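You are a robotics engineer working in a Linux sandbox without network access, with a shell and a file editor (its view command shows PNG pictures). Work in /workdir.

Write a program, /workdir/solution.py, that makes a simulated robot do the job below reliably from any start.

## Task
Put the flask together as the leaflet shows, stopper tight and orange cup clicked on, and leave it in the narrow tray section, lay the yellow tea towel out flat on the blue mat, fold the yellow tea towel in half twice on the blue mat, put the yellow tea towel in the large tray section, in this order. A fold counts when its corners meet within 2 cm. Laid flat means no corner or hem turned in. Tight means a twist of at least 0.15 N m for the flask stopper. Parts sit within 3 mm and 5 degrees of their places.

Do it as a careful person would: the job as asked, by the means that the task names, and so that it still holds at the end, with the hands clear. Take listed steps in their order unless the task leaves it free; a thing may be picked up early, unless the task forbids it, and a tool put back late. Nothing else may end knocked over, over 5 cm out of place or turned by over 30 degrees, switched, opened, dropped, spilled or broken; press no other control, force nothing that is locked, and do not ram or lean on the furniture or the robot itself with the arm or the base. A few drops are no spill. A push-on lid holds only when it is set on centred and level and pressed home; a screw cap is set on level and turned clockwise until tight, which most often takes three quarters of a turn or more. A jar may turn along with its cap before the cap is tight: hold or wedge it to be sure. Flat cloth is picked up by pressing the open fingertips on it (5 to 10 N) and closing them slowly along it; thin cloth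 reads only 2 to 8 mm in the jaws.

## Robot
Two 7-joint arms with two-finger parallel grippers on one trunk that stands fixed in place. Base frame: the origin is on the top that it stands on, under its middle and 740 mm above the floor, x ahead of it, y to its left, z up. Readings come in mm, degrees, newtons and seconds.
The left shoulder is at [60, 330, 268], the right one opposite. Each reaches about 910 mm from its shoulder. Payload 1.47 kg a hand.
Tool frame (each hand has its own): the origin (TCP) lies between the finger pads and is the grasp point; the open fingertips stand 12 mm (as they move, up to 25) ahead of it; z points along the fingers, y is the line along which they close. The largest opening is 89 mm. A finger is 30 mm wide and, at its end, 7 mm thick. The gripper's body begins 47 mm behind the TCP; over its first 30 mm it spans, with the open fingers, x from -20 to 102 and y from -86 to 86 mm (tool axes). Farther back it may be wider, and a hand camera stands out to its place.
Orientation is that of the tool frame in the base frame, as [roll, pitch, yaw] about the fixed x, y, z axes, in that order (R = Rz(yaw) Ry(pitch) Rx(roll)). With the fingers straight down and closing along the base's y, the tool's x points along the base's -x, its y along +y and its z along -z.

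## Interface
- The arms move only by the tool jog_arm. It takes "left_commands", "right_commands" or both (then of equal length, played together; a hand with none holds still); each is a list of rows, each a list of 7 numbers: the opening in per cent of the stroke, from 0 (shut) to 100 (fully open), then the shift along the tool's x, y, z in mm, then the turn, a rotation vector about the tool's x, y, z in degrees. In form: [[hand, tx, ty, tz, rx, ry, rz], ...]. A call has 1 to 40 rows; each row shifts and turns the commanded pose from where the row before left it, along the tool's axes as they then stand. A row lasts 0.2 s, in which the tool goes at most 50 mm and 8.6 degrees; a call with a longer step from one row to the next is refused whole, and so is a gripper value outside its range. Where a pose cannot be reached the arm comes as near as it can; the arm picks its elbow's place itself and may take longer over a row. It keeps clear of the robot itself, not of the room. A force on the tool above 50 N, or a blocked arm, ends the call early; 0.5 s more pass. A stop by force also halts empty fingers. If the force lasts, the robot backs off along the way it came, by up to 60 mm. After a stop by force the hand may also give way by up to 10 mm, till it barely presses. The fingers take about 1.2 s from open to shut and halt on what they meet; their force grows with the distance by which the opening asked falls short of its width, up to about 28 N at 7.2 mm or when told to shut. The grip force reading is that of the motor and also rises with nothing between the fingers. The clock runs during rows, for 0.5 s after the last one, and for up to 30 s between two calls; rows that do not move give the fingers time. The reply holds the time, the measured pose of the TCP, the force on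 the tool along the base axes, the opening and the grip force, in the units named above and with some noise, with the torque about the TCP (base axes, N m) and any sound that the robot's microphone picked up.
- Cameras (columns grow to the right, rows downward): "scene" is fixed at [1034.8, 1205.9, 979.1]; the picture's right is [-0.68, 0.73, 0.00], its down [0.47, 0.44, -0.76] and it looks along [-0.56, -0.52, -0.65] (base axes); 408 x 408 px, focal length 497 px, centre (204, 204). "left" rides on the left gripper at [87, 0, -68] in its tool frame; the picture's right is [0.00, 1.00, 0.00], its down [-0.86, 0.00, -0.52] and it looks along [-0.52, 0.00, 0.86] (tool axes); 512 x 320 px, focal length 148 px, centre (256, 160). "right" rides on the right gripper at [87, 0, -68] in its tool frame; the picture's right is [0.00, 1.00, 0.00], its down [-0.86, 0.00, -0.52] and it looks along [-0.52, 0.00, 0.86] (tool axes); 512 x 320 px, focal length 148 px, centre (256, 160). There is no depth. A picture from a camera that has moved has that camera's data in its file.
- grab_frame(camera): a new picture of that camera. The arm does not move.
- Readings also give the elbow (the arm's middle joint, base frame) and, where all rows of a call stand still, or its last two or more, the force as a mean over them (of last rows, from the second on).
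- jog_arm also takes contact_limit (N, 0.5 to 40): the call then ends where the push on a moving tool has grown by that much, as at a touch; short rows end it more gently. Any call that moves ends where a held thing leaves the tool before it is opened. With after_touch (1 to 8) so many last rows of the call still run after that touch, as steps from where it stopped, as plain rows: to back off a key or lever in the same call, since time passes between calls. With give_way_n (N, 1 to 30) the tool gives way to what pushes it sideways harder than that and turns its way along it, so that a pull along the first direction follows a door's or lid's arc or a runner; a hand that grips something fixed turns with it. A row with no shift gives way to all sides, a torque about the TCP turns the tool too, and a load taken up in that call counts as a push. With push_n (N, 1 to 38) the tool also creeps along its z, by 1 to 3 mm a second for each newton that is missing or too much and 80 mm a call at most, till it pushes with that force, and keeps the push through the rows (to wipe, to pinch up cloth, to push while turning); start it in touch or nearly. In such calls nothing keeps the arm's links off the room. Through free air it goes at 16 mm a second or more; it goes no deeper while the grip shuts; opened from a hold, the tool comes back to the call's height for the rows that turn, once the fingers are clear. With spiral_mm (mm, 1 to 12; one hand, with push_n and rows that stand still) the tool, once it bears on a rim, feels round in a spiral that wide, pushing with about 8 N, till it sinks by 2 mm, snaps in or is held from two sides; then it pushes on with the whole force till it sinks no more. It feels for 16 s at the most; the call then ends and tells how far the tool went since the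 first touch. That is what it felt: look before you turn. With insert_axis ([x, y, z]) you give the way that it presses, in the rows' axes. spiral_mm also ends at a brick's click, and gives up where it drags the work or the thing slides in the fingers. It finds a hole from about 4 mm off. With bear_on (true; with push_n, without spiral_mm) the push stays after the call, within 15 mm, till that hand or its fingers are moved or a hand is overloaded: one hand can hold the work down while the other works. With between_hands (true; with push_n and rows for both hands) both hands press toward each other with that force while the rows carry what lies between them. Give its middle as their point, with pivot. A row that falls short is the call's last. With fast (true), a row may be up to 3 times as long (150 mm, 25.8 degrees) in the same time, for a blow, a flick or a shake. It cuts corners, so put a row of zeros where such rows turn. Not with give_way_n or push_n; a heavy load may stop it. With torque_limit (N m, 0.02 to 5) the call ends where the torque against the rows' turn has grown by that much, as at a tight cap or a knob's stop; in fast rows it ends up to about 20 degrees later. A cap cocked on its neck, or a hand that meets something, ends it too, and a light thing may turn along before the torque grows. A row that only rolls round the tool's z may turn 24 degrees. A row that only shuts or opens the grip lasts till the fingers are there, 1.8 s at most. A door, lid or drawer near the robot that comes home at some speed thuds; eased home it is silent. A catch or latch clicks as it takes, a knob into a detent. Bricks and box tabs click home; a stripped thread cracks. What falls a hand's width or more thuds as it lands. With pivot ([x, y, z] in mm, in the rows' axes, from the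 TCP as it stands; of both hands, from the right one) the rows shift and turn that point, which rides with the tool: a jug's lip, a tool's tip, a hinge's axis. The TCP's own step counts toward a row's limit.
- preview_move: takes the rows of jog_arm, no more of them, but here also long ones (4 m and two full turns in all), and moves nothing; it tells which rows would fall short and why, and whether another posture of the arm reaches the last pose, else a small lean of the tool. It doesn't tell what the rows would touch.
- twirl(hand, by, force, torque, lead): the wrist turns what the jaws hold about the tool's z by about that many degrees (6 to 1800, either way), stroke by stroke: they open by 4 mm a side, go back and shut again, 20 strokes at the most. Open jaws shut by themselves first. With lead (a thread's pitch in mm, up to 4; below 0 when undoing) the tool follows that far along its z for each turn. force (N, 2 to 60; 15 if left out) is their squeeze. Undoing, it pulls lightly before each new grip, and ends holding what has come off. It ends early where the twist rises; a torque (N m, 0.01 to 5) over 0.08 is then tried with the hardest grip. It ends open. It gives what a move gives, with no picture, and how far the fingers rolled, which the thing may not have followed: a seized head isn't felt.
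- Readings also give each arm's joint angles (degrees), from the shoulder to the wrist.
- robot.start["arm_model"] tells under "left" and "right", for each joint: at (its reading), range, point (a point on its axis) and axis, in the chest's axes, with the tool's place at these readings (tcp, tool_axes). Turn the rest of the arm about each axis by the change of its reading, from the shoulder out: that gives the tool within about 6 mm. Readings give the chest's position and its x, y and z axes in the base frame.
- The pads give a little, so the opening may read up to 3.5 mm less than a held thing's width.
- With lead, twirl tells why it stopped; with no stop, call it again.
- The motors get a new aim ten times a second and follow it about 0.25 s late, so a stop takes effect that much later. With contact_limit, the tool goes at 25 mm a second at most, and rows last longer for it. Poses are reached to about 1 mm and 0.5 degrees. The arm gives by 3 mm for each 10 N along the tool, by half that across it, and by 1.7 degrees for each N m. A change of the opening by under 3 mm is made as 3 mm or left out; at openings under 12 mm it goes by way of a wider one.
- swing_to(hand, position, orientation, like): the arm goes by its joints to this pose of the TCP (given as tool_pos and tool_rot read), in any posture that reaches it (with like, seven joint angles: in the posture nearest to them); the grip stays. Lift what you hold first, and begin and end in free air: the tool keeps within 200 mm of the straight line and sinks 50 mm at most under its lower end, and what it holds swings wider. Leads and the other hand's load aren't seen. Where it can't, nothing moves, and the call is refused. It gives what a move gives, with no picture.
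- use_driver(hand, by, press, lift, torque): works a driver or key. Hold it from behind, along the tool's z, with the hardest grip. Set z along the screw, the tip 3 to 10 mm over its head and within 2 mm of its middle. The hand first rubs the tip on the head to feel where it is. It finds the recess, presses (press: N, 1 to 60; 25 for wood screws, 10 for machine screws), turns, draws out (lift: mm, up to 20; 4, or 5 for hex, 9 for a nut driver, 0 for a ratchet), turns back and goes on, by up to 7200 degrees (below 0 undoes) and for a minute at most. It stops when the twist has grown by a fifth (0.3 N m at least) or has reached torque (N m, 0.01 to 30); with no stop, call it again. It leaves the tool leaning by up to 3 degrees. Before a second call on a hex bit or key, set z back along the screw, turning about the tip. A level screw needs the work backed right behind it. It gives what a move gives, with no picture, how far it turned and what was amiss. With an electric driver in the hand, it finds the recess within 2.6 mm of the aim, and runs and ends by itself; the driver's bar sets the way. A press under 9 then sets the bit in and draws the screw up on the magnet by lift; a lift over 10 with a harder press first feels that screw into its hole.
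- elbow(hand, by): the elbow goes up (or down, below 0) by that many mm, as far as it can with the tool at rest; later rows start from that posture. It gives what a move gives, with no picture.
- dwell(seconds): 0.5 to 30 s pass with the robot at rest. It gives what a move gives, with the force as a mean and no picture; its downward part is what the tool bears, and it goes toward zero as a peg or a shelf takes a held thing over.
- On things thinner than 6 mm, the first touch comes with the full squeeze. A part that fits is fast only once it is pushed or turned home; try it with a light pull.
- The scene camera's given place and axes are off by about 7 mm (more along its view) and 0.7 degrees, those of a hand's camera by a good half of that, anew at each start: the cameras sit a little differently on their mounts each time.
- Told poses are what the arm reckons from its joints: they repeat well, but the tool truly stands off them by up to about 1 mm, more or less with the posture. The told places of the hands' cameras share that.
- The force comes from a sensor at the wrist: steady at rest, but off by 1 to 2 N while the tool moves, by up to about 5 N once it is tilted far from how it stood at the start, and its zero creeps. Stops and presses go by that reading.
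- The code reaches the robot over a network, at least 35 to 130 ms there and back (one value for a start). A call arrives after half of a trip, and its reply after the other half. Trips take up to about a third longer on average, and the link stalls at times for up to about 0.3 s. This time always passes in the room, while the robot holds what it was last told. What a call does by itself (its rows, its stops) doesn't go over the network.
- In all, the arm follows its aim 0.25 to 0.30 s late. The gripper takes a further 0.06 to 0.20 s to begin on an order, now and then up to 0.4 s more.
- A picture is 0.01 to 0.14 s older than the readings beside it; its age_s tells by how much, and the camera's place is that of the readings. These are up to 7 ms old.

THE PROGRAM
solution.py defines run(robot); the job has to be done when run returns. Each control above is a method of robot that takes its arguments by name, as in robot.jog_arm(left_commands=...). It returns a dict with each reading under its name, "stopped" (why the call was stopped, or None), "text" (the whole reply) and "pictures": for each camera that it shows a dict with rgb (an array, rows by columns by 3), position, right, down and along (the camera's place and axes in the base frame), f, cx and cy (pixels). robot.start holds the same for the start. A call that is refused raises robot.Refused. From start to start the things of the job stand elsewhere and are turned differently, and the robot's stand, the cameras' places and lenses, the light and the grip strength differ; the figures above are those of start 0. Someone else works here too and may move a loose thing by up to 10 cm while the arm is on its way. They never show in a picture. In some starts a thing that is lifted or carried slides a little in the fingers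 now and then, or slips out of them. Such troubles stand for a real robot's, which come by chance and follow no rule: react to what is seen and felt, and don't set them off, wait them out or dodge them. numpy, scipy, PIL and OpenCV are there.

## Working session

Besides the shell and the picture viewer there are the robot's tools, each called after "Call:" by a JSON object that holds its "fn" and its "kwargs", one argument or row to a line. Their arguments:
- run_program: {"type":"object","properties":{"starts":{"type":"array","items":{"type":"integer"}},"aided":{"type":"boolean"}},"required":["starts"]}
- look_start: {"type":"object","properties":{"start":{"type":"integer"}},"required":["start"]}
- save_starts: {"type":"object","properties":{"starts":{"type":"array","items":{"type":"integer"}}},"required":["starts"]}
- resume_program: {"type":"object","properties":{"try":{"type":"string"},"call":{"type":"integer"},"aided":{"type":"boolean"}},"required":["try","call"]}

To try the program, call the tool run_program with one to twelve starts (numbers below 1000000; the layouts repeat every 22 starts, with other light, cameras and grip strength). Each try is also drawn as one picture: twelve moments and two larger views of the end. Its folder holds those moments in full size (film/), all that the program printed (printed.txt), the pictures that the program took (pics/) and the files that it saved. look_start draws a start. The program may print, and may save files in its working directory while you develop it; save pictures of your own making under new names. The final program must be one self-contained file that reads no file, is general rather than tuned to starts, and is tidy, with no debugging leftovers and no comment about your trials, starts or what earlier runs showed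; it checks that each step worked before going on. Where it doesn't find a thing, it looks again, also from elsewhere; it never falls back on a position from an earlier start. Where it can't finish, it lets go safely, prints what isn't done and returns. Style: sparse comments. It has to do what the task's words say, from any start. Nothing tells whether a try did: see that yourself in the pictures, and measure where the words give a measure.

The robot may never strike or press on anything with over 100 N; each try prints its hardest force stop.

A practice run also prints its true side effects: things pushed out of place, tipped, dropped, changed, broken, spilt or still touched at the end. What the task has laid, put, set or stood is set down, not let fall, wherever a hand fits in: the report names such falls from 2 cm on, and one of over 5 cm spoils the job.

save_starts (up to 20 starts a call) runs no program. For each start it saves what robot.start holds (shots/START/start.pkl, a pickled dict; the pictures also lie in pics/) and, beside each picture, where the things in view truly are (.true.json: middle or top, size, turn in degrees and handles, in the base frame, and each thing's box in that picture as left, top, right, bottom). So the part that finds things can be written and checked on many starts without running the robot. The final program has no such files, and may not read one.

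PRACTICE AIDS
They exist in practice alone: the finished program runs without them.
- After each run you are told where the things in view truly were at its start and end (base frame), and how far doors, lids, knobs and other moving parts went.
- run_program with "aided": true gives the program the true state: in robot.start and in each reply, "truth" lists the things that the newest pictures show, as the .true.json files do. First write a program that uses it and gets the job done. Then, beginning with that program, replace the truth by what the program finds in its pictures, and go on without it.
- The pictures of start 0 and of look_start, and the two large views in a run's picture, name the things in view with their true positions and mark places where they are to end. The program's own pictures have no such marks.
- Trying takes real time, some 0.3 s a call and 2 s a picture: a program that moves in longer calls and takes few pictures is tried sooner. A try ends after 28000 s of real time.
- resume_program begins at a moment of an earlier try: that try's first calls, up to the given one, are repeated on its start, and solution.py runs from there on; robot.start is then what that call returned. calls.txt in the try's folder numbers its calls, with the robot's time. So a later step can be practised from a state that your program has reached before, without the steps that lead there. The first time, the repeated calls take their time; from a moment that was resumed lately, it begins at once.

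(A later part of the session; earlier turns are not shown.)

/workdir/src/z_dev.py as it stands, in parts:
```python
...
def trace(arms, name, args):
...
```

View /workdir/viz/m.png

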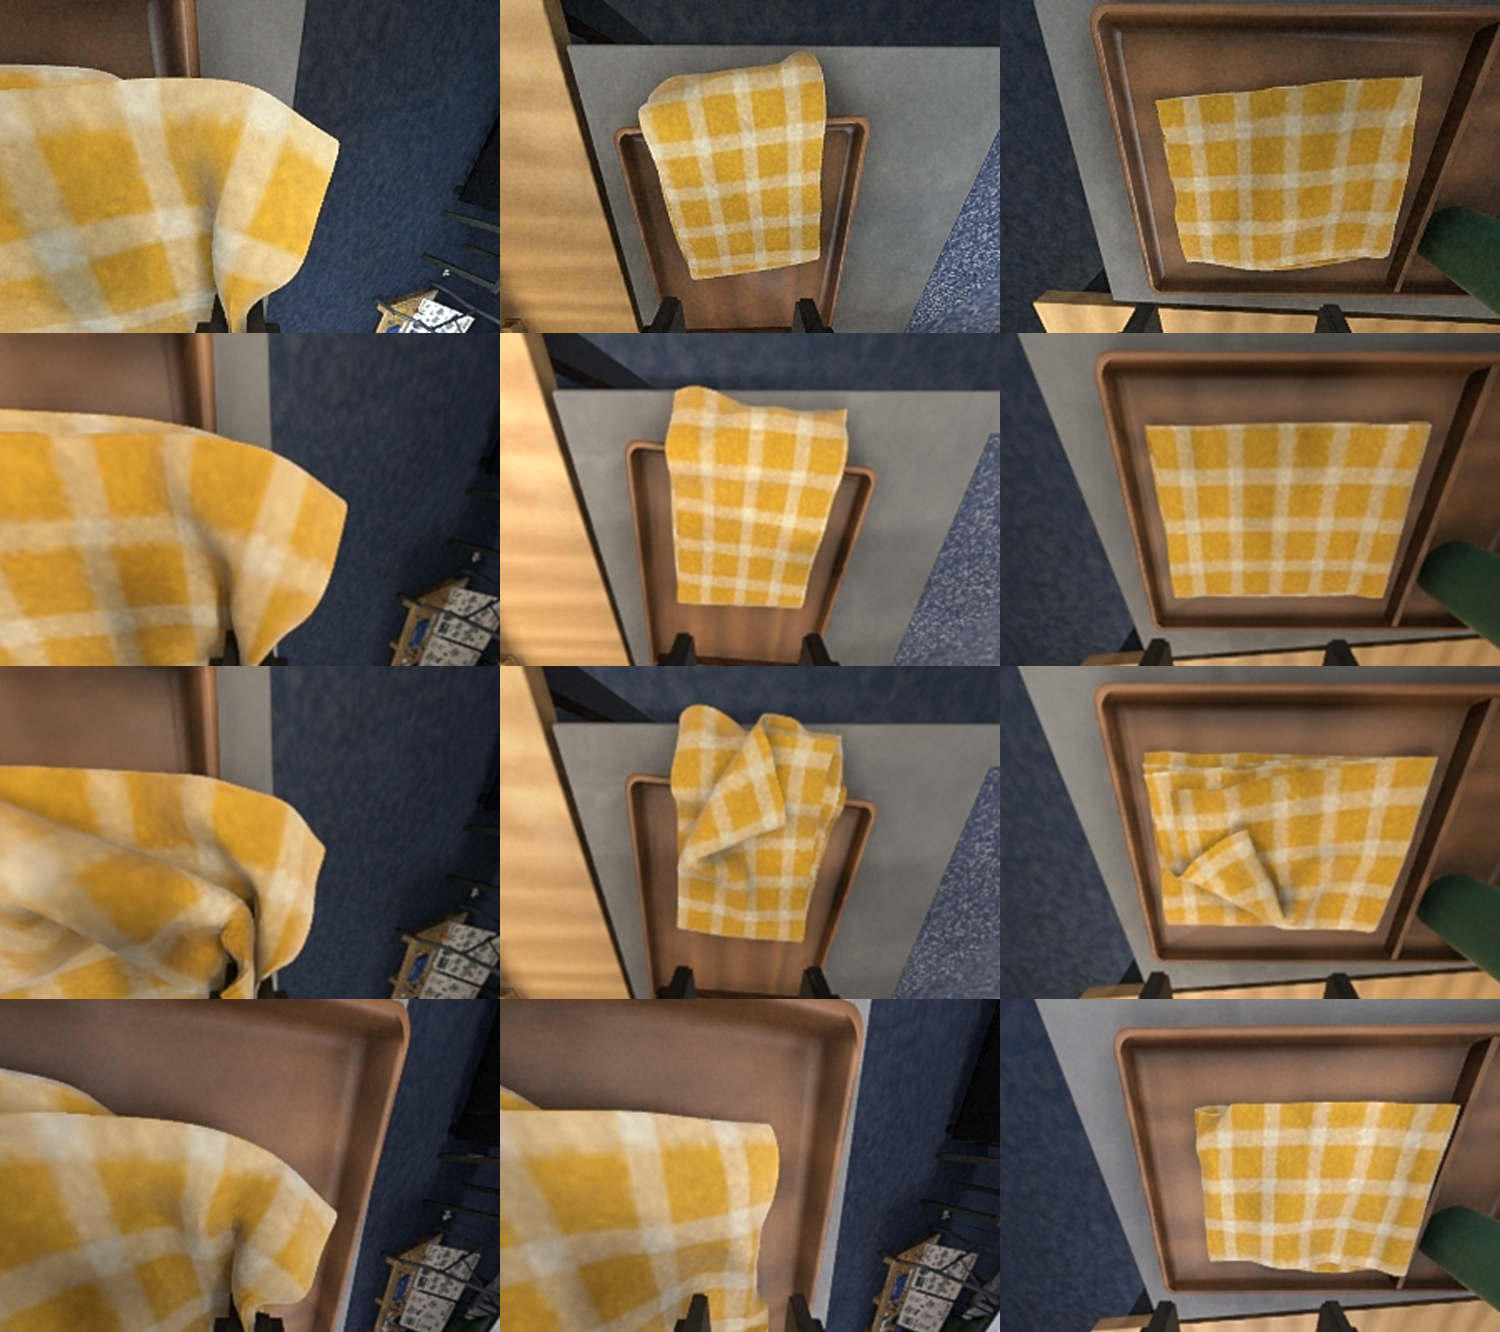

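```bash
cd /workdir && for f in runs/063_start*/trace.txt runs/061_start8[1-5]/trace.txt; do echo -n "${f:5:12} "; awk '/STAGE/{st=$2; if (st!="fold1") printf " |%s", st} /note pinned/{gsub(/[][]/," "); printf " %s", $5}' $f; echo; done; grep -h "note pinned" runs/063_start97/trace.txt; grep -A14 "note fold" runs/063_start97/trace.txt | cut -c1-160 | head -30
```

```text
063_start100  |spread 2.5 |fold2 4.8 |stow 9.8 |spread 5.6 |fold2 4.7 |stow 10.1
063_start101  |spread |spread |spread |spread |spread |spread |spread |spread
063_start102  |spread |fold2 3.8 |spread |fold2 5. 5.3 3.7 4.4 |spread
063_start103  |spread |fold2 3.7 |stow 8.8 |spread |fold2 3.8 |stow 8.5 7.5 7.5 8.5 |spread
063_start104  |spread |fold2 5.1 |stow 10.4 |spread |fold2 5.3 3.9 4. 5.4 |spread |spread |spread |spread |spread |spread |spread
063_start93/  |spread |fold2 4.8 |stow 10.2 |spread 3.7 3.4 |fold2 5. |stow 10.
063_start94/  |spread |fold2 4.5 |stow 9.2 |spread |fold2 4.6 |stow 9.4 |spread |fold2 3.8 |spread
063_start95/  |spread |fold2 4.4 |stow 9.3 |spread |fold2 4.3 3.4 3. |stow 9.2
063_start96/  |spread 3.4 1.4 |fold2 4. |spread 3.4 1.5 |fold2 3.5 4.3 3.5 3.4 |spread
063_start97/  |spread |fold2 4.4 |stow 8.7 10.2 9.2 8.7 |spread |fold2 3.6 |spread 3.
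063_start98/  |spread 5.8 1.4 5.6 1.6 5.2 1.9 5.5 1.7 |fold2 4.5 |stow 9.7
063_start99/  |spread |fold2 4.9 4.9 3.4 |stow 10.3 8.4 8.4 |spread |fold2 4.7 |stow 9.5
061_start81/  |spread 3.6 |fold2 4.7 |stow 8.8 9.4 9. 8.6 |spread
061_start82/  |spread |fold2 4.9 |stow 9.6 |spread |fold2 4.9 3.5 3.6 4.8 |spread 1.7 |fold2 4.7 |stow 9.7
061_start83/  |spread |fold2 4.6 |stow 9.3 8.3 8.2 9.5 |spread |fold2 4.1 |spread 1.5 |fold2 4.4 |stow 9.5
061_start84/  |spread |fold2 4.5 |spread 2.1 1.8 1.9 1.7 3.8 1.8 1.7
061_start85/  |spread |fold2 4.5 |stow 9.5 |spread |spread 1.5 |fold2 4.5 |stow 10.1 8.2 8.4
note pinned [425.6 477.3   4.4] [-0.9 -0.2  7. ]
note pinned [352.3 770.5   8.7] [ 0.1 -1.3  7.1]
note pinned [318.4 860.4  10.2] [-0.6 -1.2  7.4]
note pinned [348.2 862.1   9.2] [-0.3 -1.   7.3]
note pinned [352.7 769.9   8.7] [-0.3 -0.2  6.7]
note pinned [425.  479.2   3.6] [-0.5 -0.4  6.7]
note pinned [223.1 166.5   3. ] [-1.5  0.5 13. ]
note fold 11.682386531058883 -1.2620922954711107
  [418|861.7|1722] swing_to  L p[335.8,823.5,111.3] r[180,0,3] F[0.6,0.1,-0.8] M[-0.02,0.11,0.0] w50.3 g0 q[-61,25,0,103,0,52,-58] 
  [419|862.7|1722] jog_arm  L p[334.7,822.9,64.8] r[180,0,3] F[0.7,0.2,0.2] M[-0.03,0.12,0.0] w50.3 g0 q[-60,30,0,105,0,45,-58] 
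  [420|864.0|1723] jog_arm  L p[334.8,823.1,65.0] r[180,0,3] F[0.7,-0.1,0.2] M[0.0,0.12,0.0] w70.4 g0 q[-60,30,0,105,0,45,-58] 
  [421|866.5|1730] jog_arm {'contact_limit': 4} L p[335.6,823.5,29.7] r[180,0,3] F[0.5,-0.4,1.8] M[-0.02,0.06,0.0] w67.7 g0 q[-61,34,0,105,1,41,-58] ["stopped i
  [422|868.0|1736] jog_arm {'push_n': 6} L p[335.6,823.9,28.5] r[180,0,3] F[0.2,-0.2,5.2] M[-0.11,0.03,-0.01] w70.0 g1 q[-61,34,0,105,1,41,-58] 
  [423|872.3|1755] jog_arm {'push_n': 6} L p[253.8,821.4,28.5] r[-180,0,3] F[2.7,-0.3,5.4] M[-0.08,0.06,0.02] w70.0 g1 q[-67,28,-2,115,1,37,-66] 
  [424|873.5|1760] jog_arm  L p[252.6,820.4,115.1] r[-180,0,3] F[0.5,0.3,-0.1] M[-0.05,0.08,-0.01] w69.7 g0 q[-66,18,-2,113,1,48,-66] 
  [425|874.6|1761] jog_arm  L p[251.9,820.6,169.3] r[-180,0,3] F[0.6,0.1,-0.3] M[-0.02,0.1,-0.01] w69.7 g0 q[-66,14,-3,109,1,56,-66] 
  [426|877.2|1765] swing_to  L p[351.4,856.3,170.0] r[180,0,-87] F[0.6,0.0,0.0] M[-0.01,0.09,0.0] w69.7 g0 q[-62,28,1,88,-1,64,-148] 
  PIC 55 left call 427
   TOWEL [[422, 766, 11], [420, 765, 13], [290, 781, 11], [422, 766, 7]] 0.24 30.0 d [2, 133, 131, 0, 2, 133]
sheet [315. 828.] w 140 157 l 197 210 flaps 0.28 gaps [7, 6, 3, 12] diag [240, 247]
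  [428|879.3|1768] swing_to  L p[252.9,851.0,169.8] r[-180,0,-87] F[0.6,0.1,0.2] M[-0.01,0.1,0.0] w69.7 g0 q[-68,19,-1,102,0,59,-157] 
  PIC 56 left call 429
```

```bash
cd /workdir && python3 - <<'EOF'
import re,glob,ast,numpy as np
for f in sorted(glob.glob('runs/063_start*/trace.txt')):
    st=None; on=False
    for l in open(f):
        if l.startswith('  PIC'): pic=l.split()[1]
        if l.startswith('STAGE'): st=l.split()[1]; on=False
        elif l.startswith('note fold'): on=True; print(f[14:-10], 'fold %.0f side %.0f'%tuple(map(float,l.split()[2:])))
        elif l.startswith('tray ') and st is None: tr=[float(v) for v in re.findall(r'[-\d.]+(?:e[-+]\d+)?',l)][:3]
        elif 'TOWEL' in l:
            c=np.array(ast.literal_eval(re.search(r'\[\[.*?\]\]',l).group()),float); d=max(ast.literal_eval(l[l.index(' d ')+3:])); top=l.split(']] ')[1].split()[1]
            if st=='spread':
                o=np.argsort(c[:,1]); R=o[:2][np.argsort(c[o[:2],0])]; Lf=o[2:][np.argsort(c[o[2:],0])]
                order=[R[0],R[1],Lf[1],Lf[0]]
            if st=='stow': c=c[order]; off=(c-c[3])[:3].astype(int)
        elif on and l.startswith('sheet'): print('    %3s d %3d top %s u %s v %s z %s'%(pic,d,top,off[:,0],off[:,1],c[:,2].astype(int)),l[l.index('w '):].strip())
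EOF
```

```text
100 fold 24 side -7
     53 d  16 top 27.0 u [-16  -5  -2] v [ 1  0 -2] z [19 20 13 12] w 142 151 l 216 220 flaps 0.25 gaps [2, -1, 4, 1] diag [259, 258]
     55 d   7 top 23.0 u [-7 -4 -1] v [ 0  1 -1] z [17 16 12  8] w 145 152 l 213 219 flaps 0.28 gaps [2, -2, 3, 1] diag [258, 259]
100 fold 19 side 4
    102 d   8 top 22.0 u [-8 -6 -4] v [ 2  0 -2] z [13 11  7  7] w 146 153 l 217 220 flaps 0.26 gaps [1, 0, 2, 0] diag [260, 260]
    104 d   7 top 22.0 u [-7 -5 -3] v [ 1 -1 -2] z [13 12  7  7] w 146 153 l 212 218 flaps 0.26 gaps [1, 0, 1, 0] diag [258, 259]
103 fold 10 side -0
     65 d   7 top 21.0 u [-3  0 -3] v [-6 -5 -4] z [18 11  8  7] w 147 151 l 214 222 flaps 0.23 gaps [4, -3, 1, 0] diag [257, 264]
     67 d   7 top 20.0 u [-3  0 -3] v [-6 -6 -4] z [17 11  8  7] w 147 152 l 214 222 flaps 0.22 gaps [4, -3, 1, -1] diag [258, 264]
103 fold 14 side -1
     96 d  30 top 43.0 u [-16   4   3] v [25 12  5] z [25 12 12 13] w 146 151 l 220 223 flaps 1.58 gaps [2, 2, 4, 0] diag [263, 259]
     98 d  30 top 43.0 u [-10   6   5] v [28 14  6] z [24 12 11 13] w 147 153 l 219 223 flaps 1.87 gaps [2, 3, 4, 0] diag [262, 259]
     99 d  12 top 41.0 u [-3  6  5] v [ 8 10  6] z [25 11 10 11] w 138 156 l 189 217 flaps 0.36 gaps [0, 3, 4, 1] diag [255, 252]
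    100 d  12 top 41.0 u [0 7 6] v [ 7 10  6] z [24 12 11 11] w 138 156 l 191 218 flaps 0.35 gaps [0, 2, 5, -1] diag [253, 251]
104 fold 6 side -1
     49 d  10 top 21.0 u [-5 -1 -9] v [-1  0 -5] z [12 11  8  8] w 148 153 l 217 222 flaps 0.27 gaps [1, 1, 2, -3] diag [264, 261]
     51 d  10 top 21.0 u [-4  0 -8] v [-3 -1 -6] z [11 11  8  8] w 148 153 l 216 221 flaps 0.24 gaps [2, -1, 3, -3] diag [263, 262]
93 fold 15 side -0
     51 d  11 top 22.0 u [-9 -6  0] v [6 6 1] z [16 14  9  7] w 146 151 l 218 222 flaps 0.24 gaps [1, -1, 1, 3] diag [258, 261]
     53 d   9 top 22.0 u [-8 -6  1] v [4 5 1] z [15 14  8  7] w 145 151 l 217 221 flaps 0.24 gaps [0, -1, 0, 3] diag [257, 263]
93 fold 13 side -0
    102 d  16 top 29.0 u [ -5  -1 -15] v [-1  3 -5] z [16 14  7  7] w 147 155 l 205 215 flaps 0.26 gaps [6, 1, 4, 0] diag [250, 254]
    104 d  17 top 29.0 u [ -3   1 -14] v [ 0  3 -5] z [16 14  7  7] w 147 155 l 205 216 flaps 0.26 gaps [6, 1, 2, -1] diag [251, 254]
94 fold 12 side -13
     48 d  16 top 28.0 u [-3 -1  1] v [16  9  2] z [28 15  9  7] w 148 154 l 214 220 flaps 0.27 gaps [1, 1, 1, 0] diag [259, 258]
     50 d  15 top 27.0 u [-1  0  1] v [15 10  2] z [27 13  8  7] w 147 155 l 214 222 flaps 0.26 gaps [0, 2, 2, 0] diag [260, 255]
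94 fold 10 side 3
     77 d  17 top 29.0 u [-11   6  -1] v [-3 -1 -1] z [14 12 10  8] w 148 151 l 214 221 flaps 0.27 gaps [5, -2, 2, 0] diag [257, 264]
     79 d  10 top 27.0 u [-3  6 -1] v [-6 -1 -1] z [18 11 10  8] w 148 151 l 216 221 flaps 0.27 gaps [5, -2, 3, -1] diag [259, 264]
95 fold 7 side -2
     51 d  10 top 27.0 u [ 4 10  2] v [-1  1 -2] z [10  9  9  7] w 148 153 l 210 222 flaps 0.28 gaps [3, -2, 3, -2] diag [259, 261]
     53 d  11 top 28.0 u [ 5 11  2] v [-2  2 -2] z [10  9  9  7] w 147 153 l 210 223 flaps 0.26 gaps [4, -1, 3, -2] diag [258, 261]
95 fold 12 side 1
     79 d  15 top 27.0 u [ 6 13 -2] v [ 5  0 -2] z [26  9  7  7] w 149 153 l 206 219 flaps 0.28 gaps [3, 0, 0, -3] diag [257, 258]
     81 d  16 top 27.0 u [ 9 14 -2] v [ 1 -1 -3] z [18  8  8  7] w 149 153 l 207 220 flaps 0.26 gaps [3, 0, 1, -3] diag [257, 258]
97 fold 12 side -1
     55 d 133 top 30.0 u [130 132 132] v [-16 -15 -15] z [13 11  7 11] w 140 157 l 197 210 flaps 0.28 gaps [7, 6, 3, 12] diag [240, 247]
     57 d 135 top 30.0 u [132 134 133] v [-15 -15 -15] z [11  9  7 10] w 141 158 l 198 210 flaps 0.26 gaps [6, 5, 2, 12] diag [241, 248]
     58 d 134 top 26.0 u [133 133 132] v [-13 -12 -11] z [12 10  7 11] w 142 159 l 203 210 flaps 0.25 gaps [4, 5, 2, 11] diag [242, 250]
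     59 d 136 top 28.0 u [135 136 134] v [-12 -10  -9] z [11 10  7 11] w 142 158 l 204 209 flaps 0.25 gaps [3, 6, 1, 10] diag [243, 251]
98 fold 27 side -3
    132 d  22 top 26.0 u [-22  -3  -2] v [0 6 1] z [25 15 15  7] w 146 154 l 209 222 flaps 0.37 gaps [2, 6, 3, 2] diag [260, 252]
    134 d  19 top 26.0 u [-19  -3  -1] v [-1  4  0] z [21 13 12  7] w 145 153 l 209 221 flaps 0.37 gaps [2, 7, 3, 2] diag [259, 252]
99 fold 20 side 8
     61 d  12 top 29.0 u [ 4 10 11] v [ 0  2 -4] z [10 10  8  7] w 148 153 l 205 218 flaps 0.51 gaps [4, 3, 1, 2] diag [256, 255]
     63 d  13 top 27.0 u [ 6 10 12] v [-1  1 -4] z [10 10  8  7] w 148 154 l 201 217 flaps 0.28 gaps [5, 3, 1, 4] diag [250, 255]
     64 d  12 top 26.0 u [ 7 11 12] v [ 0  2 -3] z [10  9  8  7] w 149 154 l 206 218 flaps 0.27 gaps [4, 3, -1, -1] diag [257, 257]
99 fold 16 side 1
     91 d  18 top 24.0 u [-12  -9  -1] v [-14  -9  -4] z [12 13  7  7] w 149 159 l 216 221 flaps 0.26 gaps [2, 1, 7, 1] diag [263, 257]
     93 d  19 top 23.0 u [-11  -8  -1] v [-15  -9  -4] z [12 13  7  7] w 150 158 l 216 219 flaps 0.25 gaps [3, 0, 7, 2] diag [261, 257]
```

```bash
cd /workdir; ls; wc -l src/*.py; cat mk.sh; cat src/h_towel.py
```

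```text
crops.py
ctx.py
dev.py
ev.py
ev2.py
g.sh
last.sh
mk.sh
mock.py
mont.py
old
pics
runs
shots
show.py
solution.py
sp.sh
src
st.py
start0
t_cal.py
t_cam.py
t_clear.py
t_col.py
t_f2.py
t_flat.py
t_g.py
t_gap.py
t_k.py
t_k2.py
t_k3.py
t_k4.py
t_lay.py
t_leaf.py
t_m.py
t_m2.py
t_m3.py
t_m4.py
t_mask.py
t_mat.py
t_mat2.py
t_ov.py
t_parts.py
t_pat.py
t_ring.py
t_set.py
t_sh.py
t_sheet.py
t_sheet2.py
t_st.py
t_st2.py
t_str.py
t_top.py
t_tr.py
t_tr2.py
t_tray.py
t_tray2.py
t_tray3.py
t_v56.py
t_ver.py
viz
   63 src/a_head.py
  231 src/b_motion.py
  212 src/c_view.py
  140 src/d_things.py
  160 src/e_cloth.py
   75 src/f_bench.py
  250 src/g_flask.py
  500 src/h_towel.py
   13 src/r_main.py
   20 src/x1.py
   11 src/x2.py
   47 src/x3.py
   42 src/x4.py
   69 src/x5.py
   45 src/x6.py
   89 src/z_dev.py
 1967 total
#!/bin/bash
# usage: mk.sh files...   (dev build)
cd /workdir/src; cat a_head.py b_motion.py c_view.py d_things.py e_cloth.py f_bench.py g_flask.py $(ls h_towel.py 2>/dev/null) z_dev.py "$@" > ../solution.py
rm -rf /workdir/viz/claim*; cd ..; python3 -c "import solution"; rm -f trace.txt


# ---------------------------------------------------------------- the towel

SIDE = {LEFT: 1, RIGHT: -1}
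TWISTS = range(-90, 91, 15)
STRIP = TOWEL / (2, 1)
ROUNDS = 8
PATIENCE = 2400     # seconds after which nothing new is begun


class Grasp(NamedTuple):
    pose: tuple
    opening: float
    shut: tuple = None      # the pose that the hand goes to while it shuts


class TowelWork:
    """Spreads, folds and stows the towel."""

    def __init__(self, bench):
        self.bench, self.arms, self.mat = bench, bench.arms, bench.mat
        self.middle = self.mat.centre[1] + 8
        self.far = self.mat.corner((1, 0))[0]
        self.on_mat = self.mat.outside(TABLE.xy) < -15
        self.slack = 7.0        # how far a flat towel may measure off
        self.tried = None       # the hem that was last lifted without opening the towel

    def see(self, pos, z=3, hand=LEFT):
        """The towel's silhouette from a place, or failing that from others."""
        for shift in (0, 0, 0), (0, 200, 60), (0, -200, 120):
            try:
                self.arms.travel(hand, np.add(pos, shift, dtype=float), down(0), over=130)
                shape = Heap(self.bench.look(hand), self.mat, z)
                tw()
                log('box', shape.box.centre.round(), shape.box.size.round(), round(shape.box.yaw), round(shape.area / TOWEL.prod(), 3))
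                return shape
            except Trouble:
                continue
        raise Trouble('the towel is not in sight')

    def overview(self):
        return self.see((345, self.middle, 330))

    def measure(self, box, corners, z):
        """The flat or folded towel, seen from above corners of its box."""
        views = []
        for signs in corners:
            x, y = box.corner(signs) - (80, 20 * signs[1])
            self.arms.travel(LEFT, np.array([max(x, 150), y, 210]), down(0), over=130)
            views.append(self.bench.look(LEFT))
        sheet = Sheet(views, box, z)
        tw(); describe(sheet)
        return sheet

    def holds(self, *hands):
        return all(0.5 < self.arms.width(h) < 28 for h in hands)

    def pinch(self, grasps, force=7, rows=3):
        """Press the open fingertips on the cloth and shut them along it."""
        arms = self.arms
        for hand, grasp in grasps.items():
            arms.grip[hand] = arms.percent(grasp.opening)
        arms.move({h: [(g.pose[0] + UP * 20, g.pose[1])] for h, g in grasps.items()}, hold=3)
        arms.move({h: [(g.pose[0] - UP * (fingers(0) - fingers(g.opening)), None)] for h, g in grasps.items()},
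                  step=5, contact_limit=4)
        arms.jog({h: arms.still(h, 5) for h in grasps}, push_n=force)
        shutting = {}
        for hand, grasp in grasps.items():
            (p0, r0), (p1, r1) = grasp.pose, grasp.shut or grasp.pose
            row = np.r_[r0.T @ (p1 - p0) * (1, 1, 0), rotvec(r0.T @ r1)] / rows
            shutting[hand] = [[g, *row] for g in np.linspace(arms.grip[hand], 7, rows + 1)[1:]] + [[0] * 7]
            arms.grip[hand] = 0.0
        arms.jog(shutting, push_n=force)
        arms.shift(grasps, UP * 25, step=15, hold=2)
        log('pinch', [(h, arms.tips(h).round(), arms.width(h), near_corner(arms.tips(h)[:2])) for h in grasps])
        for hand in grasps:
            if not 1.4 < arms.width(hand) < 28:     # a mere fringe would not last
                arms.set_grip({hand: 44})

    def take(self, spots):
        """Pinch up the top layer; spots gives each hand a (point, way to go deeper in, yaw)."""
        for extra in (0, 8, 16):
            try:
                grasps = {h: Grasp(self.arms.reach(h, at(xy + extra * inward, 6), yaw, TWISTS), 44 + extra)
                          for h, (xy, inward, yaw) in spots.items() if not (extra and self.holds(h))}
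            except Trouble:
                break
            for hand, grasp in grasps.items():
                self.arms.travel(hand, grasp.pose[0] + UP * 70, grasp.pose[1], over=130)
            self.pinch(grasps)
            if self.holds(*spots):
                return True
        self.put_down()
        return False

    def take_corners(self, shape, corners):
        """Take two corners, with the fingers closing across the line between them."""
        line = heading(corners[LEFT] - corners[RIGHT])
        inward = {h: shape.inward(xy) for h, xy in corners.items()}
        return self.take({h: (xy + 28 * inward[h], inward[h], line) for h, xy in corners.items()})

    def take_tip(self, hand, shape, tip, depth=28):
        """Take one corner, so that it will point away from the other hand."""
        inward = shape.inward(tip)
        spot = tip + depth * inward
        if spot[0] > self.far + 25:
            on_table = shape.cells[shape.cells[:, 0] < self.far]
            spot = min(on_table, key=lambda xy: dist(xy, spot), default=shape.centre)
        return self.take({hand: (spot, inward, heading(-SIDE[hand] * inward))})

    def release(self, hands, away=(0, 0), opening=40):
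        self.arms.set_grip(dict.fromkeys(hands, opening))
        self.arms.shift(hands, at(away, 12), UP * 85, step=30)
        if RIGHT in hands:
            self.bench.park()

    def put_down(self):
        """Lower the shut hands and let go."""
        arms = self.arms
        shut = [h for h in BOTH if arms.grip[h] == 0]
        if shut:
            arms.move({h: [(at(np.minimum(arms.pos(h)[:2], (self.far, np.inf)), 60), None)] for h in shut}, 10,
                      contact_limit=6)
            self.release(shut)

    def lead(self, marks, span, middle=None, step=30, **options):
        """Lead both hands, a span apart across the table, through marks of (x, height)."""
        middle = self.middle if middle is None else middle
        self.arms.move({h: [self.arms.reach(h, (x, middle + side * span / 2, z), 90) for x, z in marks]
                        for h, side in SIDE.items()}, step, **options)
        for hand in BOTH:
            self.arms.tidy(hand)

    def span(self):
        return dist(self.arms.tips(LEFT)[:2], self.arms.tips(RIGHT)[:2])

    def stretch(self, x, most, middle=None):
        """Lift both held corners and draw them apart until the cloth is taut; gives the span."""
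        arms = self.arms
        span = min(self.span(), most) - 15
        arms.shift(BOTH, UP * 70)
        self.lead([(x, 300)], span, middle, hold=1)
        arms.move({h: [(arms.aim[h][0] + (0, side * (most - span) / 2, 0), None)] for h, side in SIDE.items()},
                  step=3.5, contact_limit=2)
        log('span', span, self.span(), arms.state['stopped'] is not None, arms.width(LEFT), arms.width(RIGHT))
        return self.span() - 4

    def shake(self, hands, stroke=70):
        """Swing the hanging towel so that clinging flaps fall open."""
        arms = self.arms
        rows = {h: [[0, 0, s * stroke * np.sign(arms.rot(h)[0, 1]), 0, 0, 0, 0]
                    for s in (0.5, 0, -1, 0, 1, 0, -1, 0, 1, 0, -0.5, 0, 0, 0, 0)] for h in hands}
        arms.jog(rows, {h: arms.aim[h] for h in hands}, fast=True)
        log('note shake', [arms.width(h) for h in hands])

    def lay(self, way, shake=False):
        """Hang the towel from its held hem and lay it down, going away from the robot (1) or toward it (-1)."""
        arms = self.arms
        span = self.stretch(self.far - 67 - 90 * (way > 0), 415)
        if shake:
            self.shake(BOTH)
        if way > 0:
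            marks = [(-320, 300), (-316, 245), (-200, 170), (-70, 70), (-20, 25), (2, 14)]
        else:
            marks = [(73, 300), (73, 200), (-17, 130), (-167, 50), (-247, 30), (-300, 30)]
        self.lead([(self.far + marks[0][0], marks[0][1])], span, hold=3)
        self.lead([(self.far + x, z) for x, z in marks[1:]], span, step=25)
        if way < 0:
            arms.set_grip(dict.fromkeys(BOTH, 40))
            for x, y in (-278, -6), (-345, 22):
                poses = {h: arms.reach(h, (self.far + x, self.middle + side * (span / 2 + y), 8), 90)
                         for h, side in SIDE.items()}
                arms.move({h: [(p + UP * 15 * abs(r[2, 0]), r)] for h, (p, r) in poses.items()}, 10)
        self.release(BOTH, (10 * way, 0))

    def string_out(self):
        """Hang the towel from the left hand and draw it out across the mat."""
        arms = self.arms
        start, end = np.array([self.far, self.middle - 280]), np.array([self.far - 260, self.middle + 280])
        yaw = heading(end - start)
        arms.shift([LEFT], UP * 80)
        arms.swing(LEFT, *arms.reach(LEFT, (self.far - 140, np.clip(arms.pos(LEFT)[1], 250, 420), 555), yaw))
        self.shake([LEFT])
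        if not self.holds(LEFT):
            return False
        arms.move({LEFT: [arms.reach(LEFT, at(start, 545), yaw)]}, 25, hold=5)
        marks = [(0.08, 490), (0.3, 375), (0.65, 130), (0.8, 60), (1, 24)]
        arms.move({LEFT: [arms.reach(LEFT, at(start + (end - start) * s, z), yaw) for s, z in marks]}, 35)
        return self.holds(LEFT)

    def take_diagonal(self, shape):
        """The end that trails behind a dragged cloth is a corner, and opposite a dragged corner."""
        spot = shape.farthest(shape.centre)
        for attempt in range(6):
            if not (self.take_tip(LEFT, shape, spot) and self.string_out()):
                self.put_down()
                shape = self.overview()
                spot = shape.farthest(spot)
                continue
            head = self.arms.tips(LEFT)[:2]
            shape = self.see((360, self.middle - 150, 300), hand=RIGHT)
            tail = shape.farthest(head)
            log('length', dist(head, tail), near_corner(head), near_corner(tail))
            if dist(head, tail) > 455 and tail[0] < self.far + 25 and tail[1] < 285:
                return self.take_tip(RIGHT, shape, tail) and self.holds(LEFT)
            self.bench.park()
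            self.release([LEFT])
            flaps = [c for c in shape.corners() if min(dist(c, head), dist(c, tail)) > 150]
            spot = tail
            if attempt % 3 == 2:    # layers that are always caught together never come apart
                spot = flaps[0] if flaps else shape.inner_spot(unit(tail - head), self.on_mat)
        return False

    def take_long_hem(self):
        """Lay down the held diagonal, so that the other corners trail, and take both ends of a long hem."""
        span = self.stretch(self.far, 505, self.middle + 20)
        marks = [(13, 250), (-47, 210), (-187, 65), (-242, 16)]
        self.lead([(self.far + x, z) for x, z in marks], span, self.middle + 20)
        self.release(BOTH)
        shape = self.overview()
        left, right = shape.extreme((-0.5, 1)), shape.extreme((-0.5, -1))
        flaps = [c for c in shape.corners() if self.far - 140 < c[0] < self.far + 35]
        hems = [(LEFT, left, c) for c in flaps] + [(RIGHT, c, right) for c in flaps]
        hems = [(end, a, b) for end, a, b in hems if 360 < dist(a, b) < 465 and b[1] < 290]
        # the two halves overlap, and only the upper one's hem comes free when it is lifted
        on_top = [shape.runs_along((left + right) / 2 + (70, 0), heading(a - b)) - 0.35 * (end == self.tried)
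                  for end, a, b in hems]
        log('flaps', [(c, round(dist(c, left)), round(dist(c, right)), near_corner(c)) for c in flaps], on_top)
        if max(on_top, default=-1) < -0.1:
            self.tried = None
            return False
        self.tried, *ends = hems[np.argmax(on_top)]
        return self.take_corners(shape, dict(zip(BOTH, ends)))

    def unfold(self, shape):
        """Lift the towel by its top layer alone, from the mat or out of the tray, and string it out."""
        tray, toward = self.bench.tray, (1, 1)
        if tray.outside(shape.outline).min() < 15:
            shape, toward = self.see(at(tray.world((LARGE_AT, -80)), 300), 15), (1, -1)
        free = (tray.outside(TABLE.xy) > 35) | (large_section(tray).outside(TABLE.xy) < -35)
        free &= ~TABLE.within(tray.world((NARROW_AT, 0)), 140) & (TABLE.xy[..., 0] < self.far)
        spot = shape.inner_spot(toward, free)
        log('note unfold', spot)
        if self.take({LEFT: (spot, np.zeros(2), 0)}):
            self.arms.rise(LEFT, 220)
            self.string_out()
            self.release([LEFT])

    def iron(self, start, end, z):
        """Pass the shut fingertips just over the cloth, which runs out its waves and curls."""
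        arms = self.arms
        yaw = wrap(heading(end - start), 180) + 90
        poses = [arms.reach(LEFT, at(xy, z), yaw - 180 * (yaw > 90 + arms.outward(LEFT, end))) for xy in (start, end)]
        (first, rot), (last, end_rot) = [(pos + UP * 15 * abs(rot[2, 0]), rot) for pos, rot in poses]
        arms.travel(LEFT, first + UP * 45, rot, over=105)
        arms.set_grip({LEFT: 0})
        arms.move({LEFT: [(first, rot), (last, end_rot), (last + UP * 50, end_rot)]}, 14)
        arms.set_grip({LEFT: 44})

    def drag(self, shifts, depth):
        """Press the open fingertips down on the cloth and slide it along."""
        arms = self.arms
        count = int(max(np.linalg.norm(shift) for shift in shifts.values()) / 6) + 3
        rows = {h: [[arms.grip[h], *(arms.rot(h).T @ at(shift, 0) / count), 0, 0, 0]] * count + arms.still(h, 2)
                for h, shift in shifts.items()}
        arms.move({h: [(arms.aim[h][0] - UP * depth, None)] for h in shifts}, step=5, contact_limit=4)
        arms.jog({h: arms.still(h, 4) for h in shifts}, push_n=6)
        arms.jog(rows, push_n=6)
        arms.shift(shifts, UP * 90, step=30)

    def tug(self, box):
        """Drag the towel into place by its far hem, which rolls out a near hem that is tucked under."""
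        log('note tug')
        sideways, shifts = np.clip(self.middle - box.corner((1, 0))[1], -60, 60), {}
        for hand, side in SIDE.items():
            pos, rot = self.arms.reach(hand, at(box.world((box.size / 2 - (48, 45)) * (1, side)), 6), 90)
            self.arms.travel(hand, pos + UP * 40, rot, over=130)
            shifts[hand] = np.clip(self.far - 4 - box.corner((1, side))[0], 10, 120), sideways + 4 * side
        self.drag(shifts, 48)
        self.bench.park()

    def smooth(self, box):
        """Draw out tucked hems and press out curled corners; gives the towel if it then lies flat on the mat."""
        self.tug(box)
        for attempt in range(3):
            sheet = self.measure(self.overview().box, [(1, 1), (-1, 1), (-1, -1), (1, -1)], 3)
            astray = self.mat.outside(sheet.outline).max() > 8
            if sheet.is_flat(self.slack) and not astray:
                return sheet
            curled = [c for c in CORNERS if sheet.gap(c) > 5]
            if attempt == 2 or not (curled or astray):
                break
            for c in curled:
                log('note curl', c, attempt)
                if attempt:
                    self.iron(sheet.square_corner(c) - 48 * np.array(c), sheet.square_corner(c) + 13 * np.array(c), 7.5)
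                else:
                    corner, yaw = sheet.square_corner(c), wrap(heading(c), 180) + 90
                    self.press_out(corner, unit(c), yaw - 180 * (yaw > 90 + self.arms.outward(LEFT, corner)), 1)
                    self.arms.set_grip({LEFT: 44})
            if astray:
                self.tug(sheet.box)
        self.slack = min(self.slack + 1.5, 13)
        return None

    def spread(self):
        """Lay the towel out flat; the hem that trails comes out smooth, so the two long hems take turns."""
        way, in_a_row = 1, 0
        for count in range(40):
            if self.arms.state['t'] > PATIENCE:
                break
            self.put_down()
            shape = self.overview()
            if way < 0 and shape.looks_like(TOWEL):
                flat = self.smooth(shape.box)
                if flat:
                    log('FLAT')
                    return flat
                shape = self.overview()
            nearly = shape.area > 0.7 * TOWEL.prod() and abs(shape.box.yaw) < 25
            folded = count == 0 and shape.area > 0.88 * shape.box.size.prod() and not nearly
            if folded or self.bench.tray.outside(shape.outline).min() < 15:
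                self.unfold(shape)
                continue
            if nearly and shape.box.size[1] > (370 if in_a_row < 2 else 430) and in_a_row < 6:
                way, in_a_row, self.tried = -way, in_a_row + 1, None
                held = self.take_corners(shape, {h: shape.corner((way, side)) for h, side in SIDE.items()})
            else:
                way, in_a_row = 1, 0
                held = self.take_diagonal(shape) and self.take_long_hem()
            if held:
                log('LAY', way)
                self.lay(way, shake=in_a_row == 0)
        raise Trouble('the towel could not be laid out flat')

    def fold_lengthwise(self, flat):
        """Lift the towel by its middle line, let the halves hang together, and draw it back over the table's edge."""
        log('STAGE fold1')
        hems = {h: (flat.square_corner((1, side)), flat.square_corner((-1, side))) for h, side in SIDE.items()}
        ends = {h: far + unit(near - far) * STRIP[0] for h, (far, near) in hems.items()}
        along, centre = unit(ends[LEFT] - ends[RIGHT]), (ends[LEFT] + ends[RIGHT]) / 2
        if not self.take({h: (ends[h] - 18 * side * along, -side * along, heading(along)) for h, side in SIDE.items()}):
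            return None
        span = self.span()
        self.lead([(centre[0], 160)], span, centre[1], step=25, hold=2)
        if not self.holds(*BOTH):
            return None
        self.lead([(self.far + 73, 160)], span + 4, step=25, hold=10)
        self.lead([(self.far + x, z) for x, z in [(73, 90), (-17, 55), (-119, 20), (-162, 8)]], span + 4, step=20)
        self.release(BOTH, (-15, 0), opening=30)
        shape = self.overview()
        if not shape.looks_like(STRIP):
            return None
        strip = self.measure(shape.box, [(1, 1), (1, -1)], 5)
        return strip if strip.is_strip() else None

    def take_edge(self, edge, outward, bite, lean, widths):
        """One finger stands on the cloth while the other sweeps its layers up; a clean hold has one of these widths."""
        beyond = min(14, -self.mat.outside(edge) - 11)      # a pressed finger would jam on the mat's rim
        if beyond < 4:
            return False
        arms, openings, yaw = self.arms, (bite + beyond, 6), heading(outward) + 90
        start, shut = [tips_at(at(edge + outward * (opening / 2 - bite), 8), down(yaw, -lean, heading(outward)))
                       for opening in openings]
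        arms.travel(LEFT, start[0] + UP * 50, start[1], over=110)
        for attempt in range(3):
            if attempt:
                self.bench.look(LEFT); log('note held'); tw()  # dev
                arms.grip[LEFT] = arms.percent(openings[0])
                arms.go(LEFT, start[0] - UP * 3, start[1], step=7, hold=2)
                self.bench.look(LEFT); log('note undone'); tw()  # dev
            self.pinch({LEFT: Grasp(start, openings[0], shut)}, 8, rows=6)
            if widths[0] < arms.width(LEFT) < widths[1]:
                break
        return self.holds(LEFT)

    def draw(self, origin, way, marks, step=25, twist=0):
        """Lead the left hand, closing along a line, through marks of (distance along it, height)."""
        rot = down(heading(way) - 90 + twist)
        self.arms.move({LEFT: [tips_at(at(origin + way * along, z), rot) for along, z in marks]}, step, hold=1)
        return self.holds(LEFT)

    def press_out(self, end, along, yaw, floor):
        """One finger pins the layers down while the other sweeps their waves out to a point."""
        arms, openings = self.arms, np.linspace(0, 76, 7)
        pin = at(end - 74 * along, floor + 6)
        pos, rot = tips_at(pin, turn(1.5 * np.cross(at(along, 0), UP)) @ arms.reach(LEFT, pin, yaw)[1])
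        arms.travel(LEFT, pos + UP * 50, rot, over=110)
        arms.set_grip({LEFT: 0})
        arms.go(LEFT, pos + UP * 15)
        arms.feel(LEFT, pos[2] - 8, 4)
        arms.push(LEFT, 7)
        log('note pinned', arms.tips(LEFT).round(1), arms.force(LEFT))
        rows = [[arms.percent(b), *(rot.T @ at(along * (b - a) / 2, fingers(b) - fingers(a))), 0, 0, 0]
                for a, b in zip(openings, openings[1:])]
        arms.grip[LEFT] = rows[-1][0]
        arms.jog({LEFT: rows + arms.still(LEFT, 2)}, push_n=7)
        arms.shift([LEFT], UP * 50, step=20)

    def examine(self, corner, along, across, floor):
        """Look down on the folded towel's open corner."""
        self.arms.travel(LEFT, at(corner - 70 * along - 107 * across, 170), down(heading(across)), over=170)
        view = self.bench.look(LEFT)
        packet = Sheet([view], Heap(view, self.mat, floor + 7).box, floor + 7)
        tw(); describe(packet)
        return packet

    def settle(self, corner, along, across, floor):
        """Smooth the folded towel's open end; gives the towel once its corners lie together."""
        for strokes in [(0, 20)], [(30, 112), (0, 112)], [(0, 20)]:
            for back, inset in strokes:
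                self.press_out(corner - back * along - inset * across, along, heading(across), floor)
            packet = self.examine(corner, along, across, floor)
            if packet.is_packet(corner, self.slack):
                return packet
            if np.abs(np.sort(packet.box.size) - TOWEL / 2).max() > 45:
                break
        return None

    def fold_across(self, strip):
        """Lay the strip's right end on its left end, open corner on open corner."""
        log('STAGE fold2')
        (across, along), bite, inset = strip.box.axes, 46, 38
        goal, near, far = (strip.square_corner(signs) for signs in [(1, 1), (-1, -1), (1, -1)])
        if not self.take_edge(far + unit(near - far) * inset, -along, bite, 5, (4.2, 8.35)):
            return None
        line = goal - across * inset
        if not self.draw(line, along, [(-340, 90), (-230, 170), (-130, 110), (-24 - bite, 55)]):
            return None
        self.draw(line, along, [(9 - bite, 16)], 20)
        self.arms.set_grip({LEFT: 36})
        self.draw(line, along, [(24 - bite, 20), (22, 20), (32, 50), (10, 100)], 12)
        self.examine(goal, along, across, 1)  # dev
        return self.settle(goal, along, across, 1)

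    def stow(self, packet):
        """Hang the folded towel from its open end, which keeps the corners together, and lay it in the tray."""
        log('STAGE stow')
        self.bench.check_tray()
        (across, along), bite, inset = packet.box.axes, 68, 58
        packet = self.examine(packet.box.corner((1, 1)), along, across, 1)
        across, along = packet.box.axes
        edge = packet.box.corner((1, 1)) - inset * across
        if not (self.take_edge(edge, along, bite, 6, (4.6, 9.3)) and self.draw(edge, -along, [(110, 100)])
                and self.draw(edge, -along, [(150, 170), (150, 235)], twist=-14)):
            return False
        self.lay_over_rim(self.bench.tray.world((175, inset - 76)), 212 - bite)
        return self.draw_in()

    def lay_over_rim(self, rim, hanging):
        """Lay the hanging towel in the tray and open the leaning hand, so that the held end falls over the rim."""
        arms, along, yaw = self.arms, self.bench.tray.axes[0], self.bench.tray.yaw

        def pose(distance, z, lean=0, opening=0):
            rot = down(yaw + 90, lean, yaw)
            return at(rim + along * distance, TRAY_FLOOR + z) + rot @ (0, opening / 2, -fingers(opening)), rot

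        arms.move({LEFT: [pose(-136, 229)]}, 30, hold=1)
        arms.move({LEFT: [pose(-144, hanging + 30)]}, 15, hold=1)
        marks = [(-148, hanging + 6), (-116, hanging - 18), (-54, 76, 12.5), (-19, 48, 25), (0, 38, 25)]
        arms.move({LEFT: [pose(*mark) for mark in marks]}, 16, hold=1)
        self.bench.look(LEFT); log('note before', arms.width(LEFT)); tw()  # dev
        arms.grip[LEFT] = arms.percent(50)
        arms.move({LEFT: [pose(0, 38, 25, 50)]}, 5, hold=2)
        arms.move({LEFT: [pose(30, z, 25, 50) for z in (38, 90)]}, 10)

    def draw_in(self):
        """Drag the towel back over the rim by its fold, which combs its layers out straight."""
        arms, tray = self.arms, self.bench.tray
        corner, along, across = tray.world((145, -76)), tray.axes[0], -tray.axes[1]
        packet = self.see(at(tray.world((90, 0)), 200), 13)
        for _ in range(2):
            fold, side = np.percentile(tray.local(packet.outline)[:, 0], 10), tray.local(packet.centre)[1]
            log('note fold', fold, side)
            if not (-95 < fold < 70 and abs(side) < 45):
                return False
            arms.travel(LEFT, at(tray.world((max(fold + 45, -25), side)), 65), down(tray.yaw), over=110)
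            arms.set_grip({LEFT: 70})
            self.drag({LEFT: (-72 - fold, -side) @ tray.axes}, 45)
            self.examine(corner, along, across, TRAY_FLOOR)  # dev
            self.arms.travel(LEFT, at(corner - 170 * along - 107 * across, 170), down(heading(across)), over=170); self.bench.look(LEFT)  # dev
            packet = self.settle(corner, along, across, TRAY_FLOOR)
            if packet is None or large_section(tray).outside(packet.outline).max() < 4:
                return packet is not None
        return False

    def run(self):
        for _ in range(ROUNDS):
            why = 'its corners do not stay together'
            try:
                log('STAGE spread')
                strip = self.fold_lengthwise(self.spread())
                packet = strip and self.fold_across(strip)
                if packet and self.stow(packet):
                    return
            except (Trouble, self.arms.robot.Refused) as trouble:
                why = str(trouble)
                log('note refused', why)
        raise Trouble(why)
```

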